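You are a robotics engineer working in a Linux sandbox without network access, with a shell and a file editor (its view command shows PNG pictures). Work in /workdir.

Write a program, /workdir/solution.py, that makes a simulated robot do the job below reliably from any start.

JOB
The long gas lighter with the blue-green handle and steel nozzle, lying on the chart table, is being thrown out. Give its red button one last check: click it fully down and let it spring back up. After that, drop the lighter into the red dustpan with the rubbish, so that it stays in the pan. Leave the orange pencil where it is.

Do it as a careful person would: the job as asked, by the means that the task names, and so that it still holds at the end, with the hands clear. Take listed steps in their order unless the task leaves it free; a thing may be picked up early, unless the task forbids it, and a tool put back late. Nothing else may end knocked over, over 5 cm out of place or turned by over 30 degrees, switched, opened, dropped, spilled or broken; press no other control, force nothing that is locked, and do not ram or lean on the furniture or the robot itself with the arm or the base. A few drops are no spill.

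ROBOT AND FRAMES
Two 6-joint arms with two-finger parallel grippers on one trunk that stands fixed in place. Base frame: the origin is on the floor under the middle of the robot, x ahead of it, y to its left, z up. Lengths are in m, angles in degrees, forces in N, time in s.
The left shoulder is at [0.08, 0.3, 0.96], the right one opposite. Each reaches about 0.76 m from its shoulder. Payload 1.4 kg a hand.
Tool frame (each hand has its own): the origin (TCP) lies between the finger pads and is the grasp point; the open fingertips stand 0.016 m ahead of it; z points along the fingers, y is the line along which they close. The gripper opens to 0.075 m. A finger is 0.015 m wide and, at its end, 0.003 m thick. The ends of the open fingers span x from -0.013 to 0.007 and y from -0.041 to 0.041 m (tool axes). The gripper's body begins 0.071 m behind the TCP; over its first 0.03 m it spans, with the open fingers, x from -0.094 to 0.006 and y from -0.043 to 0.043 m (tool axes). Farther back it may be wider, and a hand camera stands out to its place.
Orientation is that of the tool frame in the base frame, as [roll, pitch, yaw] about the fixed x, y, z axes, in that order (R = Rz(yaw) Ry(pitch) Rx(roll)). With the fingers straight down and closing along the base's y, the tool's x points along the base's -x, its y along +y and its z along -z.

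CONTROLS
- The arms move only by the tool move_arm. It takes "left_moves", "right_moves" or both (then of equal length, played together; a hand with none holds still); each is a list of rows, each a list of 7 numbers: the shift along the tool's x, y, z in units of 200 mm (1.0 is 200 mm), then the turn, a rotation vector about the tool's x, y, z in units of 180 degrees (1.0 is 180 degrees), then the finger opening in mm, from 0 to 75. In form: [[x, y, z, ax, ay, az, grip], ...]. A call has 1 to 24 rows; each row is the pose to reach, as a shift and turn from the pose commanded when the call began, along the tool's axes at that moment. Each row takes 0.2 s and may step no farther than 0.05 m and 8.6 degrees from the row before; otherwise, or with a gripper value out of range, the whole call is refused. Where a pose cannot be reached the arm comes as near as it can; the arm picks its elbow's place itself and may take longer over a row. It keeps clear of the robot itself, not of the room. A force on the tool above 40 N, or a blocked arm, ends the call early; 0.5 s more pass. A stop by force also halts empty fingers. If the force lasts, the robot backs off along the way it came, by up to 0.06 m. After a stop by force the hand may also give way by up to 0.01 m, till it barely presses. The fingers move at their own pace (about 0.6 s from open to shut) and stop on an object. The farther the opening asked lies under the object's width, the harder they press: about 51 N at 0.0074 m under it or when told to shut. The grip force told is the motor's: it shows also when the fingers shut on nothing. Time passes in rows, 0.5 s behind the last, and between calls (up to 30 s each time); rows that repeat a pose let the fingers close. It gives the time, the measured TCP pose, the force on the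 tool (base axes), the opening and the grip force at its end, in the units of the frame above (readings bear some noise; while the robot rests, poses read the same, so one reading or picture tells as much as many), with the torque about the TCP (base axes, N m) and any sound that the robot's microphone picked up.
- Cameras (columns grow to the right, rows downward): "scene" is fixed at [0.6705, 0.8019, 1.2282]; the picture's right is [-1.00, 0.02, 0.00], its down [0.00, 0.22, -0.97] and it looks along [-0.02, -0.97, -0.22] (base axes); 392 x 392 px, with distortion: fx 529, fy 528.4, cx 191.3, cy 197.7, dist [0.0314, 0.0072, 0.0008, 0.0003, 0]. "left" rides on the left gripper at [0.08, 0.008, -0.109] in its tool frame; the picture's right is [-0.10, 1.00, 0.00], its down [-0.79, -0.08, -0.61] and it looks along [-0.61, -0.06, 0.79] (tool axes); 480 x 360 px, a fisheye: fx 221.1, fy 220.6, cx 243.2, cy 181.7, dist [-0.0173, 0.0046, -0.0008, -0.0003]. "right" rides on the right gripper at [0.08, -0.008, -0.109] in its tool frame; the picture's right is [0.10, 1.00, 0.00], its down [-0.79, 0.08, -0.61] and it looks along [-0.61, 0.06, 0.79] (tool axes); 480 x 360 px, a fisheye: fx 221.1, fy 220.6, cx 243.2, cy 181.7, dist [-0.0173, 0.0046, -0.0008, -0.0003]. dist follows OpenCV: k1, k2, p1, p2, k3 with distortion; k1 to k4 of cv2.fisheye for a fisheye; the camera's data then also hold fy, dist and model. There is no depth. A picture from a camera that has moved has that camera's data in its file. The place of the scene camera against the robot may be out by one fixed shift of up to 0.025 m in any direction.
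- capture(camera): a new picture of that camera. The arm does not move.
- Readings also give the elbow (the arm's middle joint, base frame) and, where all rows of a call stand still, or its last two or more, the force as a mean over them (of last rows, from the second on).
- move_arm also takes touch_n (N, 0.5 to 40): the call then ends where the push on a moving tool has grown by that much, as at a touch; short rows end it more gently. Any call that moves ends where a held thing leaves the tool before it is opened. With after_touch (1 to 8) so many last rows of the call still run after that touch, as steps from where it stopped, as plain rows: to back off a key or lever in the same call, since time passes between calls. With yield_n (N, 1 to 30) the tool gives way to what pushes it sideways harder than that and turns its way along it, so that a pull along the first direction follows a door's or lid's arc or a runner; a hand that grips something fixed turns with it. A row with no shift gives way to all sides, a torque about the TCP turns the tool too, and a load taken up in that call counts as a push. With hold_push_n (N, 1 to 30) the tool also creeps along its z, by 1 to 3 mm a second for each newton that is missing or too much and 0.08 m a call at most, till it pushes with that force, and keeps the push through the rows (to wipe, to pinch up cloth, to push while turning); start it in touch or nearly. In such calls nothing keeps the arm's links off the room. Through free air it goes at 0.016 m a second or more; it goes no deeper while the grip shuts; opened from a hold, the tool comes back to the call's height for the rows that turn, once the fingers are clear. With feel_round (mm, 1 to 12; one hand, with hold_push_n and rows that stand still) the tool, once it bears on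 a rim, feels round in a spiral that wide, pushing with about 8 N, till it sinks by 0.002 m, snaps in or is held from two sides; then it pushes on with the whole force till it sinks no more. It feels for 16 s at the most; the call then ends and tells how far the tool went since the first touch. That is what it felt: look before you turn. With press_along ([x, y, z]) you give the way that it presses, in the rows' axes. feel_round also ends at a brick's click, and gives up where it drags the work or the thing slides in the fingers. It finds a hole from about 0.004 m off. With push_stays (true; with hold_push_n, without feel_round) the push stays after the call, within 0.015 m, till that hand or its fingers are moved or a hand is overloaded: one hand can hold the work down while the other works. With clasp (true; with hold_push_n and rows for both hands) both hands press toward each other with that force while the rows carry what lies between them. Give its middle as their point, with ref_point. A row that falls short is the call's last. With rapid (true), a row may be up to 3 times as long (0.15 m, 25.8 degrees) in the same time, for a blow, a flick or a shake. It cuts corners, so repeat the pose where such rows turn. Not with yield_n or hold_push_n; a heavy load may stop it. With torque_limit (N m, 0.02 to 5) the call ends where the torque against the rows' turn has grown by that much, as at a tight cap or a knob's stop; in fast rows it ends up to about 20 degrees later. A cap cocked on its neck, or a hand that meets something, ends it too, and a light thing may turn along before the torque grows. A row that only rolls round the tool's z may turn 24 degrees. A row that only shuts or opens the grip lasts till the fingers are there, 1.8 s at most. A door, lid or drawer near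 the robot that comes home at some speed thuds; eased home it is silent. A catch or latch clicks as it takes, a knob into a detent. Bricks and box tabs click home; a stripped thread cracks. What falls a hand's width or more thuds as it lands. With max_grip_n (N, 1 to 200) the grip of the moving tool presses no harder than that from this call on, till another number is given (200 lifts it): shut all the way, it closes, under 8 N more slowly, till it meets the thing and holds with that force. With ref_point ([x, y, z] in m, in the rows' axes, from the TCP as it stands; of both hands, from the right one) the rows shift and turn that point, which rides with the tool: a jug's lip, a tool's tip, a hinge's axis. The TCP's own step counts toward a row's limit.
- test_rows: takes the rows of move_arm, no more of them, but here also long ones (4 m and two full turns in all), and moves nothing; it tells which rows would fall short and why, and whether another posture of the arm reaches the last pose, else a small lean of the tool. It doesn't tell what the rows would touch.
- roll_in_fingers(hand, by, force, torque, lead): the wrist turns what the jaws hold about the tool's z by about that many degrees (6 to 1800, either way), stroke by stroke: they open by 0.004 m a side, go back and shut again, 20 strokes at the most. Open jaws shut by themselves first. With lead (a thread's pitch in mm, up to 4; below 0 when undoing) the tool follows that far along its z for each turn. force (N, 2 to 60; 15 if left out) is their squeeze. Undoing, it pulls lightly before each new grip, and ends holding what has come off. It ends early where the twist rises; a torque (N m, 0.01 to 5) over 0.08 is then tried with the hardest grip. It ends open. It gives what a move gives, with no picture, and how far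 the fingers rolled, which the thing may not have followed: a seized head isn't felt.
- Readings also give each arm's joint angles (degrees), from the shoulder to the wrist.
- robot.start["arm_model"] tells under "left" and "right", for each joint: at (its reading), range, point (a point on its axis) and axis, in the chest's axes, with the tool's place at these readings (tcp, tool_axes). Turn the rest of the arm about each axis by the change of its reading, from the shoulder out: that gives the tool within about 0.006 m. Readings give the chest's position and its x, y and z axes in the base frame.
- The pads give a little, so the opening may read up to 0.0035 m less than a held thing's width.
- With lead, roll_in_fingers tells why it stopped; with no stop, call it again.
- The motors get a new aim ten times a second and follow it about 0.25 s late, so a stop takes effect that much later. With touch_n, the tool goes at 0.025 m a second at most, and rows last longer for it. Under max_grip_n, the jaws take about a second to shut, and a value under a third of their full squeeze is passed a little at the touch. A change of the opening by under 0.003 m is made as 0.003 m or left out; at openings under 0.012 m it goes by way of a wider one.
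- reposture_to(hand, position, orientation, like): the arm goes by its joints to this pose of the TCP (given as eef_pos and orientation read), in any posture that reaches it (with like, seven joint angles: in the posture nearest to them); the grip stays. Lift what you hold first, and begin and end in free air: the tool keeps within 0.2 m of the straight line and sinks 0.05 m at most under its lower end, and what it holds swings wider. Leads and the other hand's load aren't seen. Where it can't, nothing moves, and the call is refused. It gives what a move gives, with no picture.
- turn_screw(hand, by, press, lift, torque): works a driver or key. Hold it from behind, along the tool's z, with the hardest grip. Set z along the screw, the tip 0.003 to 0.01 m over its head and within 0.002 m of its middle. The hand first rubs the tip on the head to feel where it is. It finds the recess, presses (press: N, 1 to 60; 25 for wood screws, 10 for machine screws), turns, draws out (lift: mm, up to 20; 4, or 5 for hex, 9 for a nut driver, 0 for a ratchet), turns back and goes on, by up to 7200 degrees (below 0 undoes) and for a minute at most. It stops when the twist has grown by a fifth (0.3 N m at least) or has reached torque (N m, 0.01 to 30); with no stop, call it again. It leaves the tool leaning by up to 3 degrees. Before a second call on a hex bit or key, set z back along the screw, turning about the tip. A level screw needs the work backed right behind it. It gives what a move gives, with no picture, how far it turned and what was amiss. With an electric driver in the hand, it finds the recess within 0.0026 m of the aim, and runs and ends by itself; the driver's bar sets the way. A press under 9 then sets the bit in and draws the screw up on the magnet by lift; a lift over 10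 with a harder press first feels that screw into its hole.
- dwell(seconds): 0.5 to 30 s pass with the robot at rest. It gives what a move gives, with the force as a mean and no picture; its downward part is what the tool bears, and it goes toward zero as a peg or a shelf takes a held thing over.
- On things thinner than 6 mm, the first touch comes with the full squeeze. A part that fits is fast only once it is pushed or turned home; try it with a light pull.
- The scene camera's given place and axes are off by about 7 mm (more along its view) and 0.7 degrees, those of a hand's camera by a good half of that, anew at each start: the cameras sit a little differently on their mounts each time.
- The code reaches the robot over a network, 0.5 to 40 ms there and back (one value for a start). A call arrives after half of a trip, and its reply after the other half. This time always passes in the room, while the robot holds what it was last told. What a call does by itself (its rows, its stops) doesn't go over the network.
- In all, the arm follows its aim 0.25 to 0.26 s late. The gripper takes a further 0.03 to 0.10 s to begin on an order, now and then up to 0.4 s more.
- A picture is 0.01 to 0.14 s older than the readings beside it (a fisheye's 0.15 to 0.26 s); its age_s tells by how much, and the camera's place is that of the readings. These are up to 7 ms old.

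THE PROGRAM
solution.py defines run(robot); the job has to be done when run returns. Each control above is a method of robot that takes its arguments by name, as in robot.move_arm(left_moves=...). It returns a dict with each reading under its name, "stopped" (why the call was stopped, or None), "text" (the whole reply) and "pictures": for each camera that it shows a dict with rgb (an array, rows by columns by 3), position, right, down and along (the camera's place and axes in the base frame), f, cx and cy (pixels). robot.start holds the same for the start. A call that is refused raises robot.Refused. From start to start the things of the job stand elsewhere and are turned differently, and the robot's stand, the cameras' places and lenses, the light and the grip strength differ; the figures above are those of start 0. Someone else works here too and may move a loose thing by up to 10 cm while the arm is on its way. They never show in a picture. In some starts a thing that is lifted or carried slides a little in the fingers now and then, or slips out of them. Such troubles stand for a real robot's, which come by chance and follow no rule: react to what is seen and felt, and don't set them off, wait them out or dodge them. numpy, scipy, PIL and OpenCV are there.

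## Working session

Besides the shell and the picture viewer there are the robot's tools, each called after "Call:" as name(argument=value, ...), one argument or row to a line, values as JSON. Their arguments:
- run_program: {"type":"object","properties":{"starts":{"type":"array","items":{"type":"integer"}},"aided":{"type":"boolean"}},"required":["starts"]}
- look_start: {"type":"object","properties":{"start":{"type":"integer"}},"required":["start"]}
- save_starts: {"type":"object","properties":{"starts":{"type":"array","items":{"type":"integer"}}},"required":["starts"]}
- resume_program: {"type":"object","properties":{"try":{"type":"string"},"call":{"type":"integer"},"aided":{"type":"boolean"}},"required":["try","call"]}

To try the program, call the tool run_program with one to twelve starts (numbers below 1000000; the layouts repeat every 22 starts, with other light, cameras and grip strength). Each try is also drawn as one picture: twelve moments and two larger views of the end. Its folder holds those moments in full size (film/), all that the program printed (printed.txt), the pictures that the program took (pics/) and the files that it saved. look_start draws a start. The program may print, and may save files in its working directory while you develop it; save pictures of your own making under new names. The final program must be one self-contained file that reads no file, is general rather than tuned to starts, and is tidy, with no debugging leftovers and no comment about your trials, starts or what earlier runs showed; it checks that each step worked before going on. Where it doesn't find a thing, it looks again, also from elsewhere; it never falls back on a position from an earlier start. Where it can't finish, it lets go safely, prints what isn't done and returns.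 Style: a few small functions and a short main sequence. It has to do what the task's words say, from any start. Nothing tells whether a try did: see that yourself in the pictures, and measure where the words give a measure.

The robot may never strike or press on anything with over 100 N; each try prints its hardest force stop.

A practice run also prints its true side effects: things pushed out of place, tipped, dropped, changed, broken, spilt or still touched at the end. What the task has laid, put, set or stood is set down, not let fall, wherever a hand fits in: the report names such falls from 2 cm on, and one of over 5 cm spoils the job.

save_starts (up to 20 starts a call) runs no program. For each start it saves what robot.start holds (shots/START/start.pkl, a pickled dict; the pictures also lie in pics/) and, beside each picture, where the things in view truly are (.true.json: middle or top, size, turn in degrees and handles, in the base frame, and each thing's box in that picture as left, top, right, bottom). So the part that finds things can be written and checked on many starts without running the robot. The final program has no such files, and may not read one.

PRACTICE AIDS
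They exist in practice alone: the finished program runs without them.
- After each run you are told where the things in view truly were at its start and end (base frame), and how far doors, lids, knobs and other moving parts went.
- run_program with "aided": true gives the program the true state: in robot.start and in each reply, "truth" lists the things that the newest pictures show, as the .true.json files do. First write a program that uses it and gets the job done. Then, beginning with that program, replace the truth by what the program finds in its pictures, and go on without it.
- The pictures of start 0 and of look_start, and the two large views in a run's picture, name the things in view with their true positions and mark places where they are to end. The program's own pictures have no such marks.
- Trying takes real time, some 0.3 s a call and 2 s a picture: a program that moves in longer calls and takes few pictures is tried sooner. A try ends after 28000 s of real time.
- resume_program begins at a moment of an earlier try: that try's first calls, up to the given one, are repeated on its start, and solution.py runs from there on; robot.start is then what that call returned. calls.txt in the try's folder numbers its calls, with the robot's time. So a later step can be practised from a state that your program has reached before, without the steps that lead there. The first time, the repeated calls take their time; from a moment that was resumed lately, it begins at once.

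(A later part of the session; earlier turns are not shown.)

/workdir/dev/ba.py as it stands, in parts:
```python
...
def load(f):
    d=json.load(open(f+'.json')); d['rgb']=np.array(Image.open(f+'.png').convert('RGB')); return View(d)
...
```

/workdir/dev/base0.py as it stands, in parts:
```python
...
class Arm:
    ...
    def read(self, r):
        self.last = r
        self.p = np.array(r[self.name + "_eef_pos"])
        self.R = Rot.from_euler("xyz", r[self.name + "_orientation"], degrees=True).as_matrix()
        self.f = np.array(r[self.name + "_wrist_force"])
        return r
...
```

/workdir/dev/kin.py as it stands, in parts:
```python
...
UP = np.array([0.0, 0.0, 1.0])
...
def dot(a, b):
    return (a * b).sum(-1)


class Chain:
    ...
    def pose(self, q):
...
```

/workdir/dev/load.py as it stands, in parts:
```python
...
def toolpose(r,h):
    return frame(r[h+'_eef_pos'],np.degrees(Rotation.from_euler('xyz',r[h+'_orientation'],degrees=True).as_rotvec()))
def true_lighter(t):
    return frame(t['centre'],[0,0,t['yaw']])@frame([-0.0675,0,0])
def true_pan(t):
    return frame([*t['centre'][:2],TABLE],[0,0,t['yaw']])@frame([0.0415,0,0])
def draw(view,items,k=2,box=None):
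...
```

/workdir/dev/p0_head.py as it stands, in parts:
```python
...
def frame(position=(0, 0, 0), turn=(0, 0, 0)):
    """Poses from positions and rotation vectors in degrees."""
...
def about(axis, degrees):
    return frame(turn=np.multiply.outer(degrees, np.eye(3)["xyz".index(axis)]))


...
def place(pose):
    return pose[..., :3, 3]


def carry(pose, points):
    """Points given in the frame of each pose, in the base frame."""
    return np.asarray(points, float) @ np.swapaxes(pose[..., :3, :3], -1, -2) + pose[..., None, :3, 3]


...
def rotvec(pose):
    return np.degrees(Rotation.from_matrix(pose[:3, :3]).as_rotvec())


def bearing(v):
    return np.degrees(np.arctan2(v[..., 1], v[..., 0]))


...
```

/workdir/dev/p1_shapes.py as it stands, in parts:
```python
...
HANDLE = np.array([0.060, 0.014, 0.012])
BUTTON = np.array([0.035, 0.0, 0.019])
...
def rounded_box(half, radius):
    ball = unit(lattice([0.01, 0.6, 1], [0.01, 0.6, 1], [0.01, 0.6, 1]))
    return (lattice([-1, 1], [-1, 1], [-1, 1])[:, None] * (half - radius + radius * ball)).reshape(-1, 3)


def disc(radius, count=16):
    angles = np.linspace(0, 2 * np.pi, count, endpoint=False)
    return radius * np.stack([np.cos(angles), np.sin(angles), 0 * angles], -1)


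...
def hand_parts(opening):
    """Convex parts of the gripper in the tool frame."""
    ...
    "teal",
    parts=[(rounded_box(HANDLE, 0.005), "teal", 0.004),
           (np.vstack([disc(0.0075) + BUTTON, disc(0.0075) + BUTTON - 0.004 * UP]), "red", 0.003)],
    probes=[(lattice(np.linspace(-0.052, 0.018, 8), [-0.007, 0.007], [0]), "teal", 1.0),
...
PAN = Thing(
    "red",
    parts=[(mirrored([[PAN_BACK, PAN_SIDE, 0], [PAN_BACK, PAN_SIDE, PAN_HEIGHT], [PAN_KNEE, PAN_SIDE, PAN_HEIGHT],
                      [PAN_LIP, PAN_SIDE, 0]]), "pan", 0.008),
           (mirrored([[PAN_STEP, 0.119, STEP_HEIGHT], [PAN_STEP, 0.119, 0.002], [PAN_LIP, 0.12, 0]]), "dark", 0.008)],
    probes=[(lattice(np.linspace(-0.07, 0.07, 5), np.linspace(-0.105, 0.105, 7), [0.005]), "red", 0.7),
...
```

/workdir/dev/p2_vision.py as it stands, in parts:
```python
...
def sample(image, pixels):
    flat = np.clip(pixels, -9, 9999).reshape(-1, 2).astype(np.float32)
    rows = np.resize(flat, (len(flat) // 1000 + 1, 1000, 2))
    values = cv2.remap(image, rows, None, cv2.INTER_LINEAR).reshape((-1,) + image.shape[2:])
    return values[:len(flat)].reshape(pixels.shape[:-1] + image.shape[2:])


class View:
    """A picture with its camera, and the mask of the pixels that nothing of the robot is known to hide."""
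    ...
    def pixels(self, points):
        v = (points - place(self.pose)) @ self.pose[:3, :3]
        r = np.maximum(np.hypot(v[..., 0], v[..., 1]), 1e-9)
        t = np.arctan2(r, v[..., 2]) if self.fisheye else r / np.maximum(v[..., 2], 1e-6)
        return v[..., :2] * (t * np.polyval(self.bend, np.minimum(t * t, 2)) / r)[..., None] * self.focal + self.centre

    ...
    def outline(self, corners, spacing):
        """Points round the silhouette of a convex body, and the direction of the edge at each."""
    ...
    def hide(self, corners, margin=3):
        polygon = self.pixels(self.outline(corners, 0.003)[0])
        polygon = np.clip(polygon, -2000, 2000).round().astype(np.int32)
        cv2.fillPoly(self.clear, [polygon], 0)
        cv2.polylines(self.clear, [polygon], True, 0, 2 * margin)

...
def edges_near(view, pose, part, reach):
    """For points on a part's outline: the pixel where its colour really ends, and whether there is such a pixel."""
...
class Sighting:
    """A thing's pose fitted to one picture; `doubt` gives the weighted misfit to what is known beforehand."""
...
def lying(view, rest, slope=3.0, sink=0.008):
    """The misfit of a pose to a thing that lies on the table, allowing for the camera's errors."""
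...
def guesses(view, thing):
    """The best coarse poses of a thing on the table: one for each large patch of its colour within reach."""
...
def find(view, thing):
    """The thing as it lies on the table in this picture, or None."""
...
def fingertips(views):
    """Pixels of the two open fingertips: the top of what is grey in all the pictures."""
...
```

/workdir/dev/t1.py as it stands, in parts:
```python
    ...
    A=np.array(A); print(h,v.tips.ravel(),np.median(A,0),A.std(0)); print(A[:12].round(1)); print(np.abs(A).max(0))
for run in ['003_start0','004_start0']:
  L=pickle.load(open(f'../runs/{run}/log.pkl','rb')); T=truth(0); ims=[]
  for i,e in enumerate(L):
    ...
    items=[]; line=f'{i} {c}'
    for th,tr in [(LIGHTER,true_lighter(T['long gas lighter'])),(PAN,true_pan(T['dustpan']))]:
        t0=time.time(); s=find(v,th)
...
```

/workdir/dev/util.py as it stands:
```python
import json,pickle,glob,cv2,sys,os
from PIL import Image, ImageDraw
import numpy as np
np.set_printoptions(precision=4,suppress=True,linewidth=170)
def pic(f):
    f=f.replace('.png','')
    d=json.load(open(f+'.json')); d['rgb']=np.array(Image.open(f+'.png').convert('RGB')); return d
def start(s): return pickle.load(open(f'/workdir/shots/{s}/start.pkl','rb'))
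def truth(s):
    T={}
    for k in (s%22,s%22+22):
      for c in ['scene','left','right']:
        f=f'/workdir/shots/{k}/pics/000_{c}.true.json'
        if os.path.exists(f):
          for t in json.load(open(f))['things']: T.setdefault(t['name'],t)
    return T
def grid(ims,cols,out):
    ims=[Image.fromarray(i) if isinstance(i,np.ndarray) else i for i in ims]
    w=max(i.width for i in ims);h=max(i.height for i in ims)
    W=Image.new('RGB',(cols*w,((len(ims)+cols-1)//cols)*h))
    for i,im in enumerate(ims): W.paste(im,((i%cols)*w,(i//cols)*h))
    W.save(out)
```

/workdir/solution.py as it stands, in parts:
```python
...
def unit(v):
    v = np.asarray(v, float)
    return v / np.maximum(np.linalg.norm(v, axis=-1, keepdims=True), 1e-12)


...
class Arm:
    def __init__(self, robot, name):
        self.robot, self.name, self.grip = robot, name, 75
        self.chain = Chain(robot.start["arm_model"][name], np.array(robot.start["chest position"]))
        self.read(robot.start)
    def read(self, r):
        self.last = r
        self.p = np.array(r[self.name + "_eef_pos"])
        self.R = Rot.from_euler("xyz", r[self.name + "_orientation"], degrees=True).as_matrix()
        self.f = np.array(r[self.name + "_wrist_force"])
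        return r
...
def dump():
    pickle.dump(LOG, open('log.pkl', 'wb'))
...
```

```bash
cd /workdir/dev; cat > t2.py <<'E'
exec(open('load.py').read())
L=pickle.load(open('../runs/004_start0/log.pkl','rb')); T=truth(0); ims=[]
for i in [29,31,33,40,42,44,46,49]:
    e=L[i]; c='left'
    last=[x[1] for x in L[:i] if x[0]!='cap'][-1]
    v=View(e[1]['pictures'][c]); tp=toolpose(last,c)
    for part in hand_parts(last[c+'_gripper_width']): v.hide(carry(tp,part),6)
    g=[g for g in guesses(v,LIGHTER) if g[2] is LIGHTER.rests[0]][0]
    s=Sighting(v,LIGHTER,g[1],lying(v,g[2])); print(i,g[0],s.match,s.button)
    u=v.pixels(place(s.pose)).astype(int); x=np.clip(u[0]-60,0,360); y=np.clip(u[1]-60,0,240)
    ims.append(draw(v,[(LIGHTER,s.pose)],4,(x,y,x+110,y+120)))
grid(ims,4,'/tmp/z.png')
E
python3 t2.py
```

```text
29 1.3960991 0.7142857142857143 1.0
31 1.3690741 0.9387755102040817 1.0
33 1.5150148 0.84 1.0
40 1.4985789 0.7070707070707071 0.9444444444444444
42 1.4201331 0.9191919191919192 0.9444444444444444
44 1.2138915 0.8933333333333333 0.8888888888888888
46 1.4441983 0.6020408163265306 1.0
49 1.4697301 0.9183673469387755 1.0
```

View /tmp/z.png

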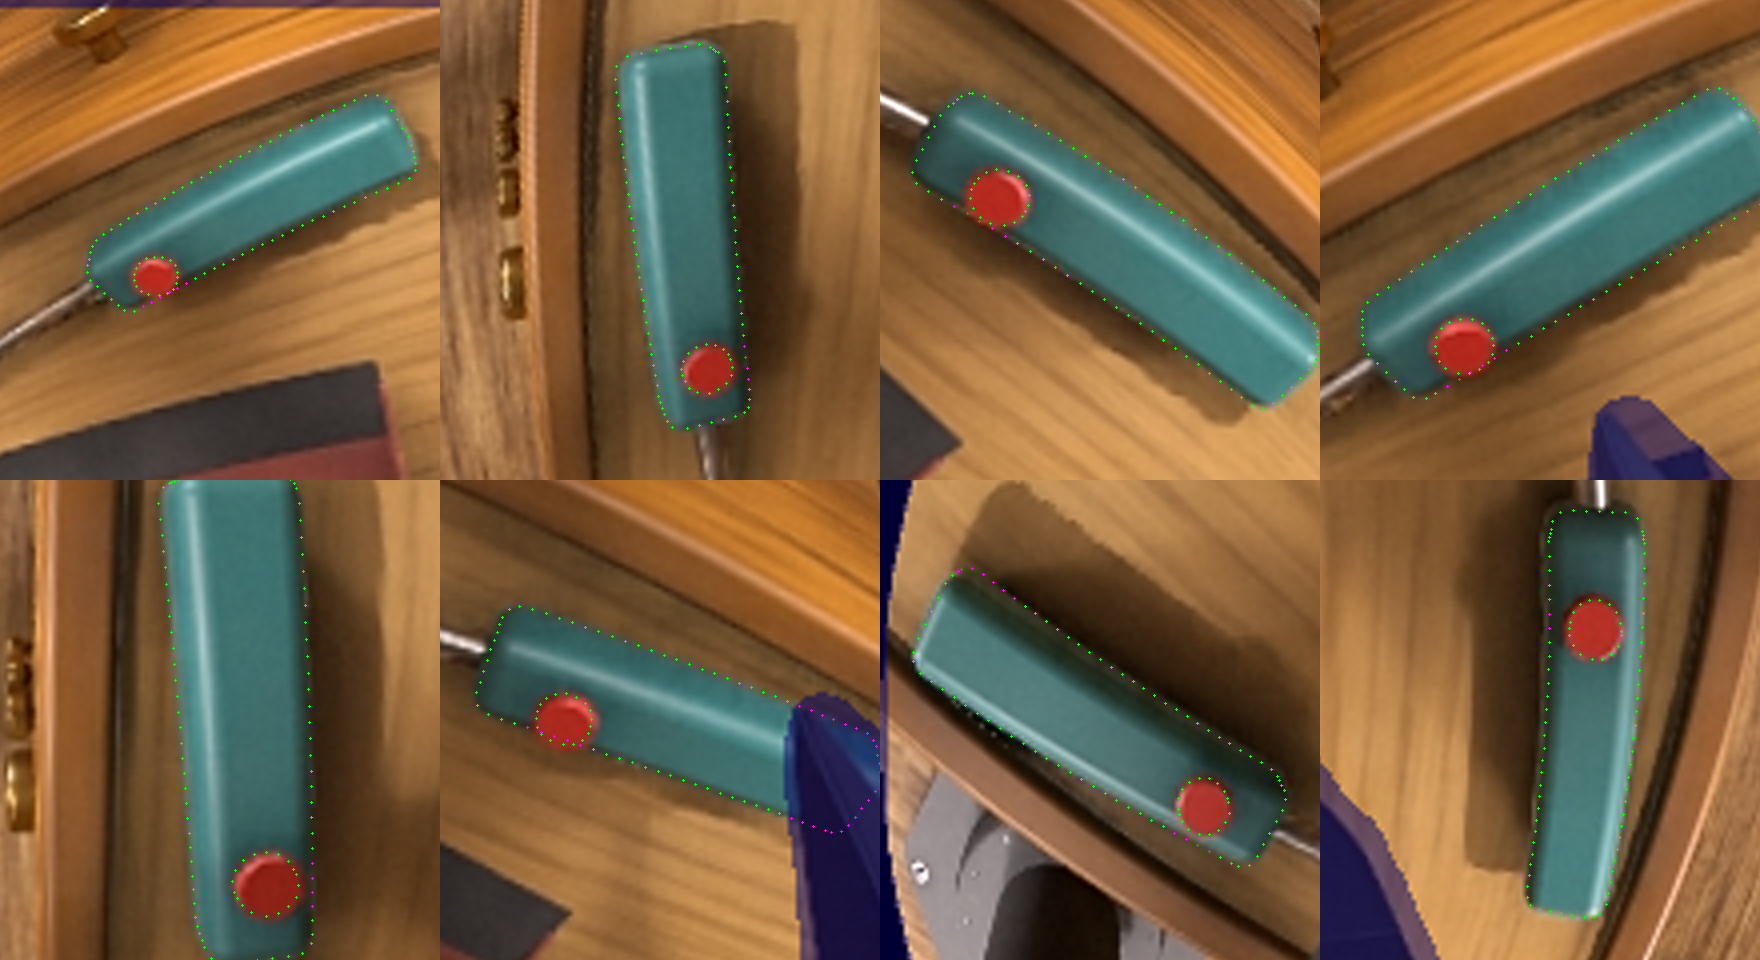

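```bash
cd /workdir/dev; cat > t3.py <<'E'
exec(open('load.py').read())
T=truth(0); V=[]
for run in ['003_start0','004_start0']:
  L=pickle.load(open(f'../runs/{run}/log.pkl','rb'))
  for i,e in enumerate(L):
    if e[0]!='cap' or 'left' not in e[1]['pictures']: continue
    c='left'; last=[x[1] for x in L[:i] if x[0]!='cap'][-1]
    v=View(e[1]['pictures'][c]); tp=toolpose(last,c)
    for part in hand_parts(last[c+'_gripper_width']): v.hide(carry(tp,part),6)
    p=find(v,PAN); g=[g for g in guesses(v,LIGHTER) if g[2] is LIGHTER.rests[0]]
    if p.match<.85 or not g or g[0][0]<1.2: continue
    s=Sighting(v,LIGHTER,g[0][1],lying(v,g[0][2]))
    V.append((v,s.pose,p.pose@inv(true_pan(T['dustpan']))@true_lighter(T['long gas lighter'])))
print(len(V))
def ev(hl,rad,br,bx=.035,bh=.004,bz=.019):
    B=np.array([bx,0,bz])
    LIGHTER.parts=[(rounded_box(np.array([hl,.014,.012]),rad),'teal',.004),(np.vstack([disc(br)+B,disc(br)+B-bh*UP]),'red',.003)]
    M=[];D=[];Bm=[]
    for v,p,tr in V:
        s=Sighting(v,LIGHTER,p,lying(v,LIGHTER.rests[0]))
        o=[]
        for part in LIGHTER.parts:
            pts,edge,n,f,seen=edges_near(v,s.pose,part,2.5); m=dot(v.pixels(carry(s.pose,pts))-edge,n)[f]; o+=[np.abs(m).mean(),m.mean()]
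        M.append(o); E=inv(tr)@s.pose; D.append([*(place(E)*1000),*rotvec(E)])
    print(hl,rad,br,bx,bh,bz,np.mean(M,0).round(3),np.mean(D,0).round(1),np.std(D,0).round(1))
ev(.06,.005,.0075)
for rad in (.006,.007,.008): ev(.06,rad,.008)
for hl in (.059,.061): ev(hl,.007,.008)
ev(.06,.007,.008,bh=.002); ev(.06,.007,.008,bh=.006); ev(.06,.007,.008,bx=.036); ev(.06,.007,.008,bx=.034)
ims=[]
for s,h in [(0,'left'),(1,'left'),(10,'left'),(8,'right'),(9,'right'),(10,'right')]:
    v=View(start(s)['pictures'][h]); a=v.rgb[130:200,160:330].astype(np.uint8); b=np.repeat((v.masks['dark'][130:200,160:330,None]*255).astype(np.uint8),3,2)
    ims.append(cv2.resize(np.vstack([a,b]),None,fx=3,fy=3))
grid(ims,3,'/tmp/z.png')
E
python3 t3.py
```

```text
16
0.06 0.005 0.0075 0.035 0.004 0.019 [ 0.607  0.463  0.394 -0.294] [-2.8  0.9 -4.2 -0.4  1.8  0.4] [3.1 2.5 5.4 1.4 0.9 1. ]
0.06 0.006 0.008 0.035 0.004 0.019 [0.518 0.368 0.257 0.081] [-3.1  0.3 -3.1 -1.   1.3  0.3] [2.8 2.1 5.  1.4 1.  0.9]
0.06 0.007 0.008 0.035 0.004 0.019 [0.42  0.277 0.236 0.132] [-3.6 -0.5 -1.5 -1.   1.   0.2] [2.6 1.7 5.1 0.9 1.  0.8]
0.06 0.008 0.008 0.035 0.004 0.019 [0.349 0.19  0.229 0.178] [-4.1 -1.4  0.2 -1.   0.7  0.1] [2.4 1.7 5.2 0.7 1.  0.7]
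0.059 0.007 0.008 0.035 0.004 0.019 [0.49  0.297 0.257 0.2  ] [-4.4 -1.3  0.6 -0.7  0.4 -0.1] [2.4 1.7 5.4 1.  1.2 0.7]
0.061 0.007 0.008 0.035 0.004 0.019 [0.367 0.254 0.237 0.061] [-2.7  0.2 -3.7 -1.2  1.8  0.5] [2.9 2.  4.9 0.8 0.9 1. ]
0.06 0.007 0.008 0.035 0.002 0.019 [ 0.415  0.281  0.2   -0.104] [-3.6 -0.5 -1.7 -0.5  0.9  0.1] [2.4 1.8 4.9 1.1 0.9 0.7]
0.06 0.007 0.008 0.035 0.006 0.019 [0.421 0.271 0.451 0.372] [-3.6 -0.6 -1.5 -0.9  1.1  0.3] [2.7 1.7 5.2 1.  1.  0.8]
0.06 0.007 0.008 0.036 0.004 0.019 [0.408 0.227 0.197 0.109] [-3.6 -0.1 -2.7 -1.3  0.3 -0.1] [2.8 2.  4.9 0.8 0.8 0.6]
0.06 0.007 0.008 0.034 0.004 0.019 [0.443 0.302 0.328 0.142] [-3.4 -0.9 -0.7 -0.7  1.8  0.5] [2.5 1.7 5.3 1.3 1.3 1.1]
```

View /tmp/z.png

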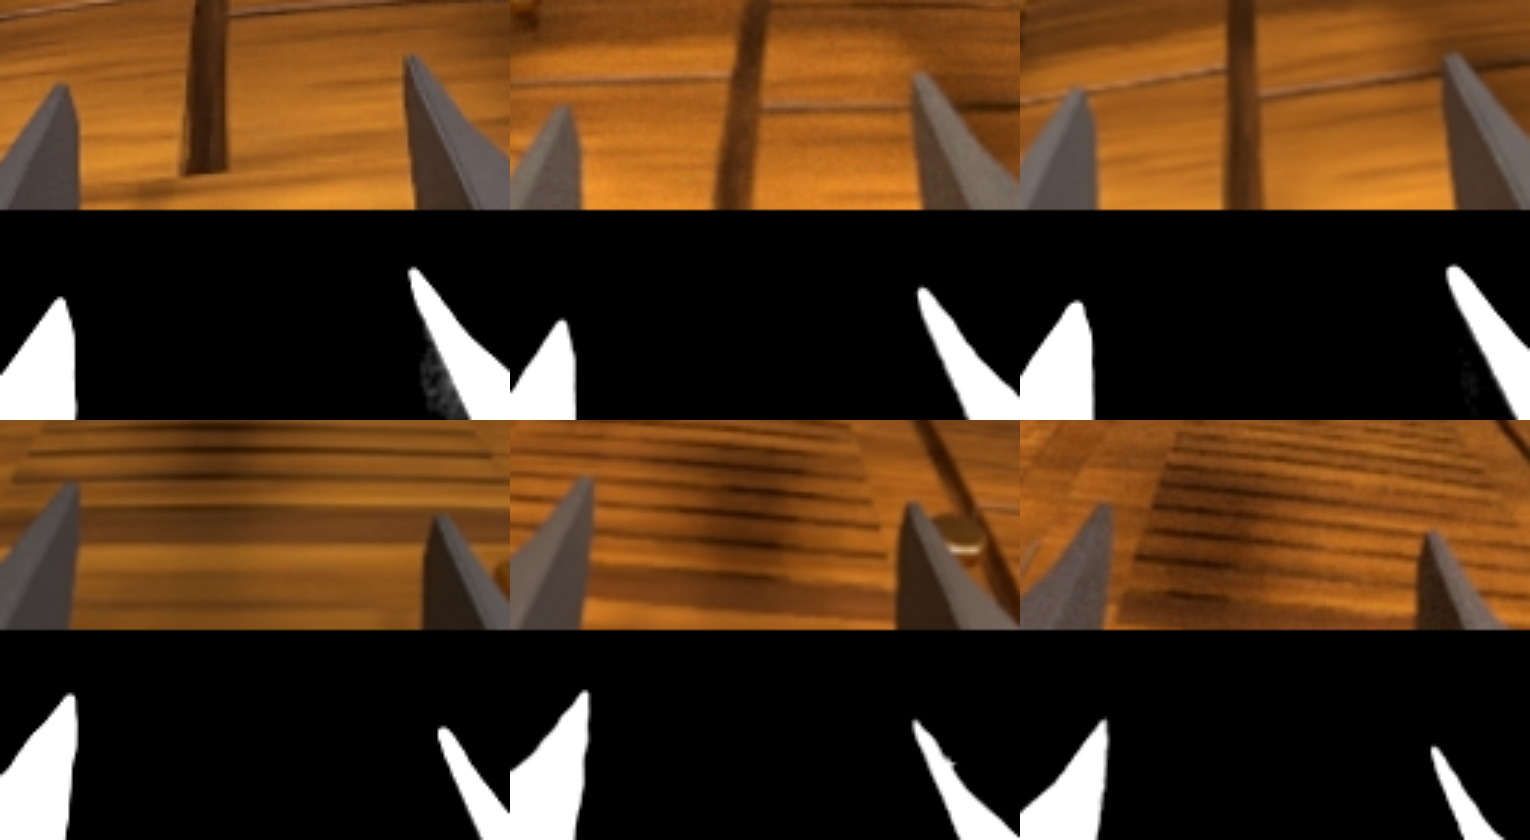

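```bash
cd /workdir/dev; cat > t4.py <<'E'
exec(open('load.py').read())
ims=[]
for s,h in [(10,'left'),(9,'left'),(8,'right'),(9,'right')]:
    d=start(s); v=View(d['pictures'][h]); T=toolpose(d,h); print(place(inv(T)@v.pose), rotvec(inv(T)@v.pose))
    v.tips=v.pixels(carry(T,[[.005,-.039,.016],[.005,.039,.016]])); tips=fingertips([v])
    tip3=carry(T,[[.005,-.039,.016],[.005,.039,.016]]); P0=v.pose.copy()
    def f(x):
        v.pose=P0@frame(x/1000); return (v.pixels(tip3)-tips).ravel()
    r=least_squares(f,np.zeros(3)); f(r.x); print(s,h,r.x,r.fun)
    im=cv2.resize(v.rgb.astype(np.uint8),None,fx=2,fy=2)
    for part in hand_parts(.075):
        u=v.pixels(v.outline(carry(T,part),.003)[0]); cv2.polylines(im,[np.clip(u*2+.5,-3000,3000).round().astype(np.int32)],True,(0,255,0),1)
    ims.append(im[200:,60:900])
grid(ims,2,'/tmp/z.png')
E
python3 t4.py
```

```text
[ 0.0809  0.0079 -0.1096] [-28.46   -31.3194  91.7387]
10 left [ 1.3123  0.4186 14.9645] [-0.0603 -0.5435  0.0307  0.5276]
[ 0.0793  0.008  -0.1093] [-28.3414 -31.3408  91.626 ]
9 left [-1.5627 -2.2441 -1.1185] [ 0.0544  0.5526 -0.0327 -0.5404]
[ 0.0795 -0.0079 -0.1093] [-30.5542 -27.8562  81.0558]
8 right [-0.9936 -1.9938 12.2122] [-0.011   0.1791  0.0201 -0.1845]
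[ 0.0799 -0.0078 -0.1083] [-30.5177 -27.6039  81.0611]
9 right [ 2.345   2.4706 -5.9613] [-0.0153  0.2488  0.0266 -0.2533]
```

View /tmp/z.png

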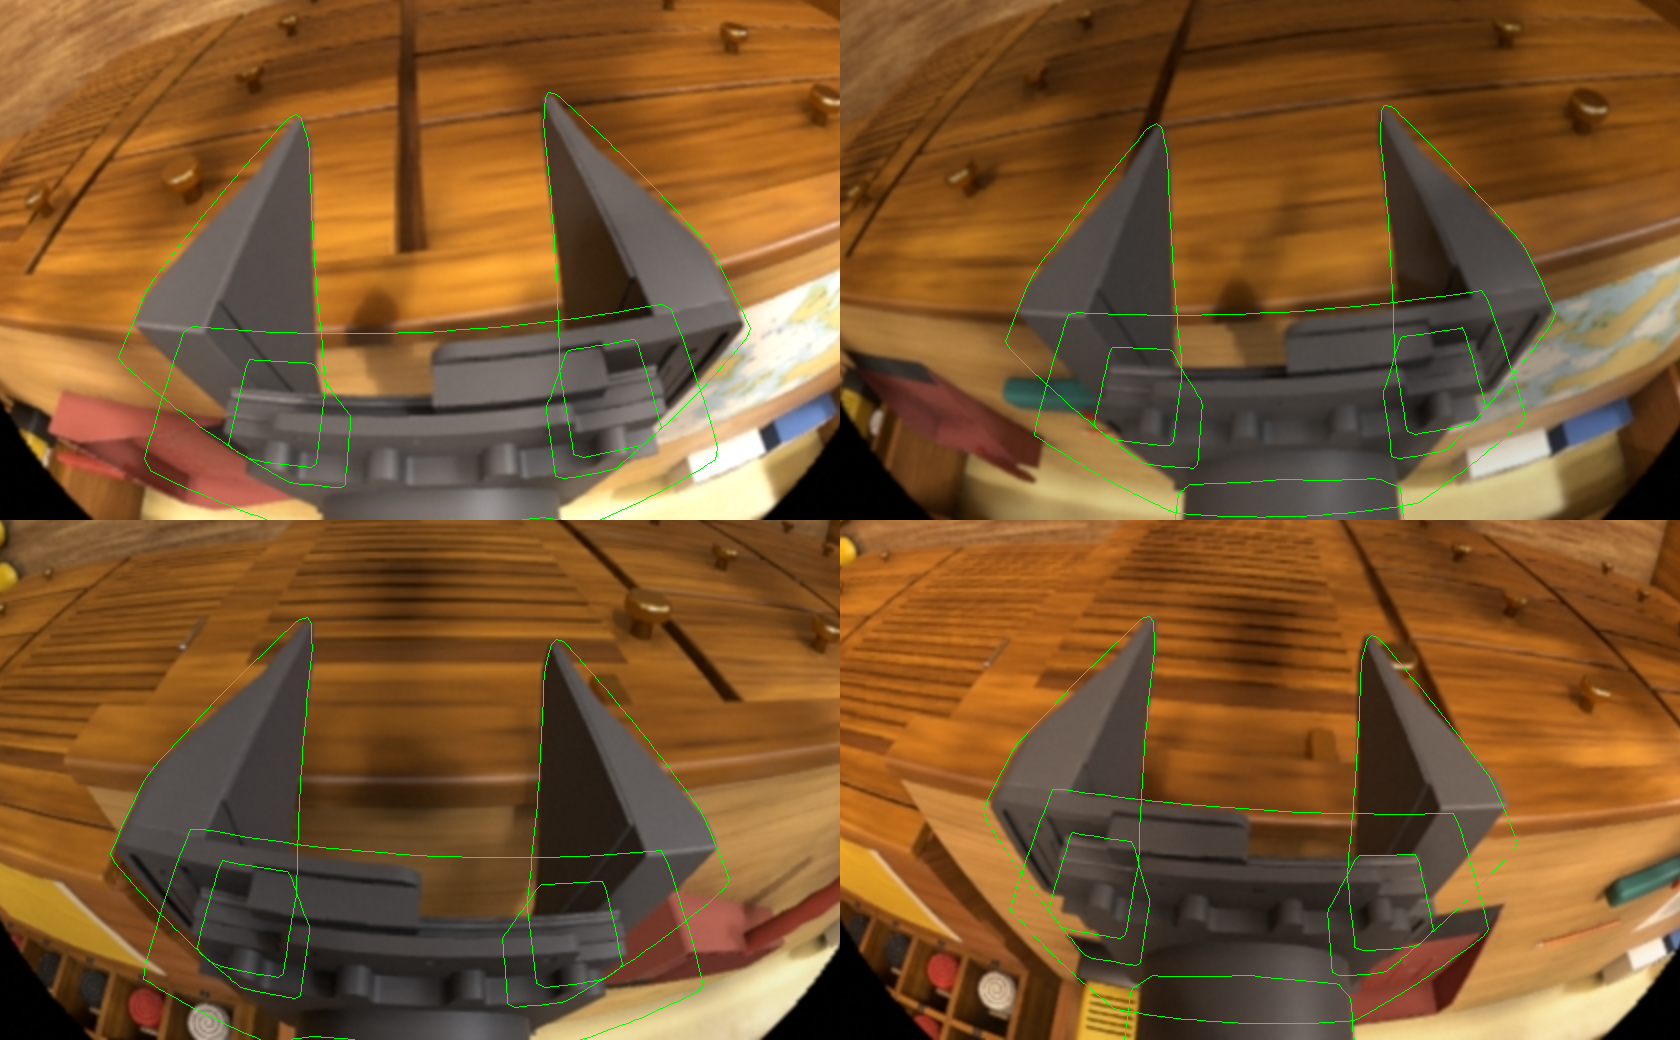

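```bash
cd /workdir/dev; python3 - <<'E'
s=open('p1_shapes.py').read()
s=s.replace("rounded_box(HANDLE, 0.005)","rounded_box(HANDLE, 0.0075)").replace("disc(0.0075) + BUTTON, disc(0.0075) + BUTTON - 0.004 * UP","disc(0.008) + BUTTON, disc(0.008) + BUTTON - 0.003 * UP")
open('p1_shapes.py','w').write(s)
E
cat > p3_chain.py <<'E'
# ---------------------------------------------------------------- kinematics

class Chain:
    """One arm in closed form. Joints: swivel, lift, elbow, wrist pitch, wrist yaw and roll, in degrees."""

    LOW = np.array([-110, -60, 0, -72, -87, -118])
    HIGH = np.array([110, 110, 158, 101, 87, 118])

    def __init__(self, model, chest):
        points = np.array(model["point"]) + chest
        self.base = np.array([*points[0][:2], points[1][2]])
        self.offset = np.linalg.norm(points[1] - self.base)
        axis = unit(np.array(model["axis"][6]))
        wrist = points[6] + axis * dot(points[5] - points[6], axis)
        self.links = np.linalg.norm(np.diff([points[1], points[3], points[4], wrist], axis=0), axis=1)
        self.wrist = np.array(model["tool_axes"]) @ (wrist - chest - model["tcp"])

    def joints(self, pose):
        """The joints for tool poses; the elbow reads 0 where the pose is out of reach."""
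        upper, fore, last = self.links
        wrist = carry(pose, [self.wrist])[..., 0, :] - self.base
        out = unit(wrist * [1, 1, 0])
        left = np.cross(UP, out)
        x, y, z = (pose[..., :3, k] for k in range(3))
        link = unit(z - left * dot(z, left)[..., None])
        hinge = np.cross(link, left)
        reach = wrist - last * link - self.offset * out
        r, h = dot(reach, out), reach[..., 2]
        elbow = np.arccos(np.clip((r * r + h * h - upper ** 2 - fore ** 2) / (2 * upper * fore), -1, 1))
        lift = np.arctan2(r, h) - np.arctan2(fore * np.sin(elbow), upper + fore * np.cos(elbow))
        pitch = (np.arctan2(dot(link, out), link[..., 2]) - lift - elbow + np.pi) % (2 * np.pi) - np.pi
        return np.degrees(np.stack([np.radians(bearing(out)), lift, elbow, pitch, np.arcsin(dot(z, left)),
                                    np.arctan2(dot(y, hinge), -dot(x, hinge))], -1))

    def pose(self, joints):
        swivel, lift, elbow, pitch, yaw, roll = joints
        pose = frame(self.base, [0, 0, swivel]) @ frame([self.offset, 0, 0])
        for angle, length in zip((lift, elbow, pitch), self.links):
            pose = pose @ about("y", angle) @ frame(length * UP)
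        return pose @ about("x", -yaw) @ about("z", roll) @ frame(-self.wrist)

    def slack(self, pose):
        """Degrees left to the nearest joint limit; a nearly straight elbow counts as one."""
        joints = self.joints(pose)
        return np.minimum(joints - self.LOW - [0, 0, 15, 0, 0, 0], self.HIGH - joints).min(-1)

    def jacobian(self, joints):
        pose = self.pose(joints)
        nudged = [self.pose(joints + 0.01 * step) for step in np.eye(6)]
        return np.array([np.r_[place(p) - place(pose), np.radians(rotvec(p @ inv(pose)))] for p in nudged]).T / np.radians(0.01)


E
cat > t5.py <<'E'
exec(open('load.py').read())
import re
d=start(0); L=pickle.load(open('../runs/004_start0/log.pkl','rb'))
c=Chain(d['arm_model']['left'],np.array(d['chest position']))
T=toolpose(d,'left'); q=c.joints(T); print(q,np.abs(c.pose(q)-T).max())
T=c.pose([20,30,50,40,25,70]); print(c.joints(T))
# replay the exploration against the log to recover the commanded poses
class Fake:
    def __init__(s):
        s.start=L[0][1]; s.i=1; s.cmd={h:toolpose(s.start,h) for h in('left','right')}; s.rec=[]
    def move_arm(s,**kw):
        r=L[s.i][1]; s.i+=1
        for h in('left','right'):
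            if h+'_moves' in kw:
                w=np.array(kw[h+'_moves'][-1]); s.cmd[h]=s.cmd[h]@frame(w[:3]*.2,w[3:6]*180); s.rec.append((h,s.cmd[h].copy(),r))
        return r
    def capture(s,**kw): s.i+=1; return L[s.i-1][1]
g={}; exec(open('../runs/004_start0/solution.py').read().replace('    dump()','    pass').replace('print(','(lambda *a:0)('),g); f=Fake(); g['run'](f)
for h in ('left','right'):
  c=Chain(d['arm_model'][h],np.array(d['chest position'])); E=[];TA=[]
  for hh,cmd,r in f.rec:
    if hh!=h: continue
    T=toolpose(r,h); q=c.joints(T); e=c.joints(cmd)-q; tau=c.jacobian(q).T@np.r_[r[h+'_wrist_force'],r[h+'_wrist_torque']]
    E.append(e);TA.append(tau)
    if h=='left': print(q.round(),e.round(2),tau.round(2),((place(T)-place(cmd))*1000).round(1))
  E=np.radians(E);TA=np.array(TA)
  for j in range(6): print(h,j,np.polyfit(E[:,j],TA[:,j],1),np.corrcoef(E[:,j],TA[:,j])[0,1].round(2))
E
python3 t5.py
cat > t6.py <<'E'
exec(open('load.py').read())
L=pickle.load(open('../runs/004_start0/log.pkl','rb')); T=truth(0); ims=[]
for i in [4,31,52]:
    e=L[i]; c=list(e[1]['pictures'])[0]; v=View(e[1]['pictures'][c]); p=find(v,PAN)
    v.pose=true_pan(T['dustpan'])@inv(p.pose)@v.pose; print(place(v.pose))
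    xs=np.arange(1.05,.35,-.001); ys=np.arange(.6,-.5,-.002)
    P=np.stack([*np.meshgrid(xs,ys,indexing='ij'),np.full((len(xs),len(ys)),TABLE)],-1)
    im=Image.fromarray(sample(v.rgb,v.pixels(P)).astype(np.uint8)); d=ImageDraw.Draw(im)
    for x in np.arange(.4,1.05,.05): d.line([0,(1.05-x)*1000,im.width,(1.05-x)*1000],fill=(0,200,0)); d.text((0,(1.05-x)*1000),f'{x:.2f}',fill=(0,255,255))
    ims.append(im)
grid(ims,3,'/tmp/z.png')
E
python3 t6.py
```

```text
[-0.2312 26.6645 79.4767 73.6606 -0.4009  0.2688] 4.917941054394248e-16
[20. 30. 50. 40. 25. 70.]
[-0. 25. 60. 95. -0.  0.] [ 0.06 -0.29 -0.67  0.36 -0.   -0.04] [-0.04  0.58  1.14  0.63 -0.03 -0.  ] [-0.9 -0.3 -4.3]
[ 0.  4. 58. 84. -0.  0.] [-0.21 -1.08  0.54 -0.66  0.43 -0.34] [ 0.23 -0.61 -1.74 -1.33  0.12 -0.05] [ 1.5  0.3 -4.5]
[ 0.  4. 57. 84. -0.  0.] [-0.31 -1.05  0.57 -0.52  0.33 -0.34] [-0.12  0.41 -0.09 -0.36 -0.05 -0.04] [ 2.   1.2 -3.9]
[ 0.  4. 57. 84. -0.  0.] [-0.33 -1.06  0.61 -0.55  0.34 -0.35] [-0.34 -0.07 -0.29 -0.24 -0.16 -0.06] [ 2.   1.3 -3.8]
[ 0.  4. 57. 84. -0.  0.] [-0.27 -1.06  0.61 -0.55  0.31 -0.31] [-0.14  0.45  0.17 -0.12 -0.02  0.  ] [ 2.   1.  -3.8]
[19. 38. 33. 29.  0. -0.] [ 0.05  1.49 -1.98 -0.08  0.25 -0.36] [-1.08  0.93  2.24  1.95 -0.28 -0.02] [-4.8 -2.8 -0. ]
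[16. 39. 35. 25.  4. 44.] [-0.26  1.09 -0.71  0.18  0.62  0.13] [ 0.17 -0.18  0.16  0.22  0.04 -0.03] [-3.6  0.2  6.9]
[14. 37. 47. 17.  6. 89.] [-0.34 -0.94  0.62 -0.63  0.35  0.41] [-0.48  0.36 -1.98 -1.37 -0.66  0.21] [ 2.   3.6 -8.2]
[ 23.  37.  38.  24.  -2. -44.] [ 0.03  0.01 -0.49  0.51 -0.26 -0.3 ] [ 0.29 -0.07 -1.04 -0.9   0.3  -0.03] [ 0.4  0.8 -2. ]
[ 24.  36.  49.  17.  -4. -89.] [ 0.17 -0.93  0.26 -0.3  -0.19 -0.18] [ 0.21  0.25 -1.39 -0.95  0.43 -0.15] [ 3.4 -0.  -9.5]
[ -8.  36.  50.  22.  -3. -89.] [-0.16  0.51 -0.07  0.05  0.38  0.21] [-0.67  0.46  2.76  1.91 -0.64  0.38] [-1.4  1.   5.6]
[-13.  44.  29.  37.   1.  -1.] [-0.24  1.18 -1.22  0.85  0.37  0.36] [ 0.67 -0.63 -0.44 -0.19  0.15 -0.03] [-1.7  1.8  6.6]
[-13.  44.  29.  37.   2.  -1.] [-0.19  1.19 -1.32  0.94  0.23  0.41] [ 0.62 -0.44 -0.11  0.09  0.1   0.  ] [-1.7  1.6  6.3]
[-19.  40.  47.  25.   6.  88.] [-0.17 -1.22  0.92 -0.88  0.39  0.3 ] [-0.9  -0.08 -1.64 -1.25 -0.61  0.2 ] [ 2.9 -0.  -9.8]
[-15.  16.  47.  86.   0.   1.] [ 0.04 -0.61 -0.1   0.34 -0.22 -0.63] [-0.26  1.49  1.82  0.99 -0.1   0.04] [ 2.8  0.1 -4.1]
[-24.  21.  53.  75.   2.  55.] [-0.09  1.06 -0.46 -0.08  0.23  0.36] [-0.48 -1.09 -1.57 -0.96 -0.11  0.14] [-3.2  1.3  5. ]
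[-14.  24.  51.  75.  -3. -53.] [ 0.1   0.5  -0.1   0.04 -0.34 -0.43] [0.16 0.08 0.46 0.45 0.1  0.14] [-0.9  0.6  3. ]
[ -12.   16.   67.   69.   -4. -104.] [ 0.25 -0.81  0.4  -0.38 -0.29 -0.14] [ 0.27 -0.87 -2.08 -1.43 -0.01 -0.2 ] [ 0.6 -1.3 -4.7]
[-23.  14.  68.  68.   1.  75.] [-0.26 -0.59  0.15 -0.11  0.29  0.34] [ 0.59  1.25  1.81  0.98  0.12 -0.23] [ 1.   0.8 -3.9]
[-25.  14.  69.  68.   2. 105.] [-0.16 -0.64  0.17 -0.25  0.21  0.32] [ 0.14 -0.52 -1.84 -1.41  0.11  0.14] [ 0.7  0.5 -4.7]
[-25.  39.  34.  96.   0.   1.] [-0.08  0.56 -0.05 -0.02 -0.13 -0.09] [-0.06  0.91  1.73  1.52  0.01  0.01] [-0.1  1.2  3.8]
[-30.  34.  45.  92.   1.  55.] [-0.07 -0.98  0.77 -0.51  0.12  0.35] [ 0.02 -0.74 -2.15 -1.95  0.11  0.25] [ 0.6 -0.3 -3.7]
[-20.  33.  46.  91.  -1. -54.] [ 0.15 -0.44 -0.08 -0.1  -0.17 -0.57] [-0.23  0.1  -0.33 -0.45 -0.07 -0.03] [-0.9 -0.  -3.7]
[-25.  31.  54.  51.   4.  95.] [-0.26 -0.82 -0.11 -0.11  0.45  0.47] [ 0.48  1.2   1.15  0.58  0.05 -0.18] [ 1.   1.  -9.6]
[-16.  30.  54.  51.  -3. -88.] [ 0.28 -0.74 -0.05  0.07 -0.33 -0.47] [ 0.57  0.17 -1.24 -1.22  0.27 -0.16] [ 0.5 -2.  -7.7]
[-15.  30.  53.  51.  -3. -96.] [ 0.25 -0.82  0.54 -0.56 -0.26 -0.47] [-0.28  0.68 -0.36 -0.61  0.05 -0.04] [ 0.3 -1.9 -6. ]
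[10. -6. 71. 84. -1. -1.] [-0.12 -0.28  0.11  0.28  0.5   0.1 ] [-0.15 -0.81 -1.95 -1.28 -0.13 -0.13] [ 2.2 -0.5 -0.4]
left 0 [ 3.7475 -0.0244] 0.03
left 1 [-5.4876  0.0946] -0.12
left 2 [-52.611   -0.2904] -0.43
left 3 [48.8784 -0.1643] 0.36
left 4 [-21.1029   0.0159] -0.42
left 5 [6.5474 0.0101] 0.28
right 0 [-79.6965  -0.0871] -0.42
right 1 [-50.3398   0.3489] -0.41
right 2 [84.631   0.6848] 0.4
right 3 [-123.8821    0.3233] -0.46
right 4 [ 3.8759 -0.0787] 0.1
right 5 [-26.8553   0.0284] -0.48
[0.2962 0.3189 1.169 ]
[0.4382 0.2513 1.14  ]
[ 0.3382 -0.1637  1.1621]
```

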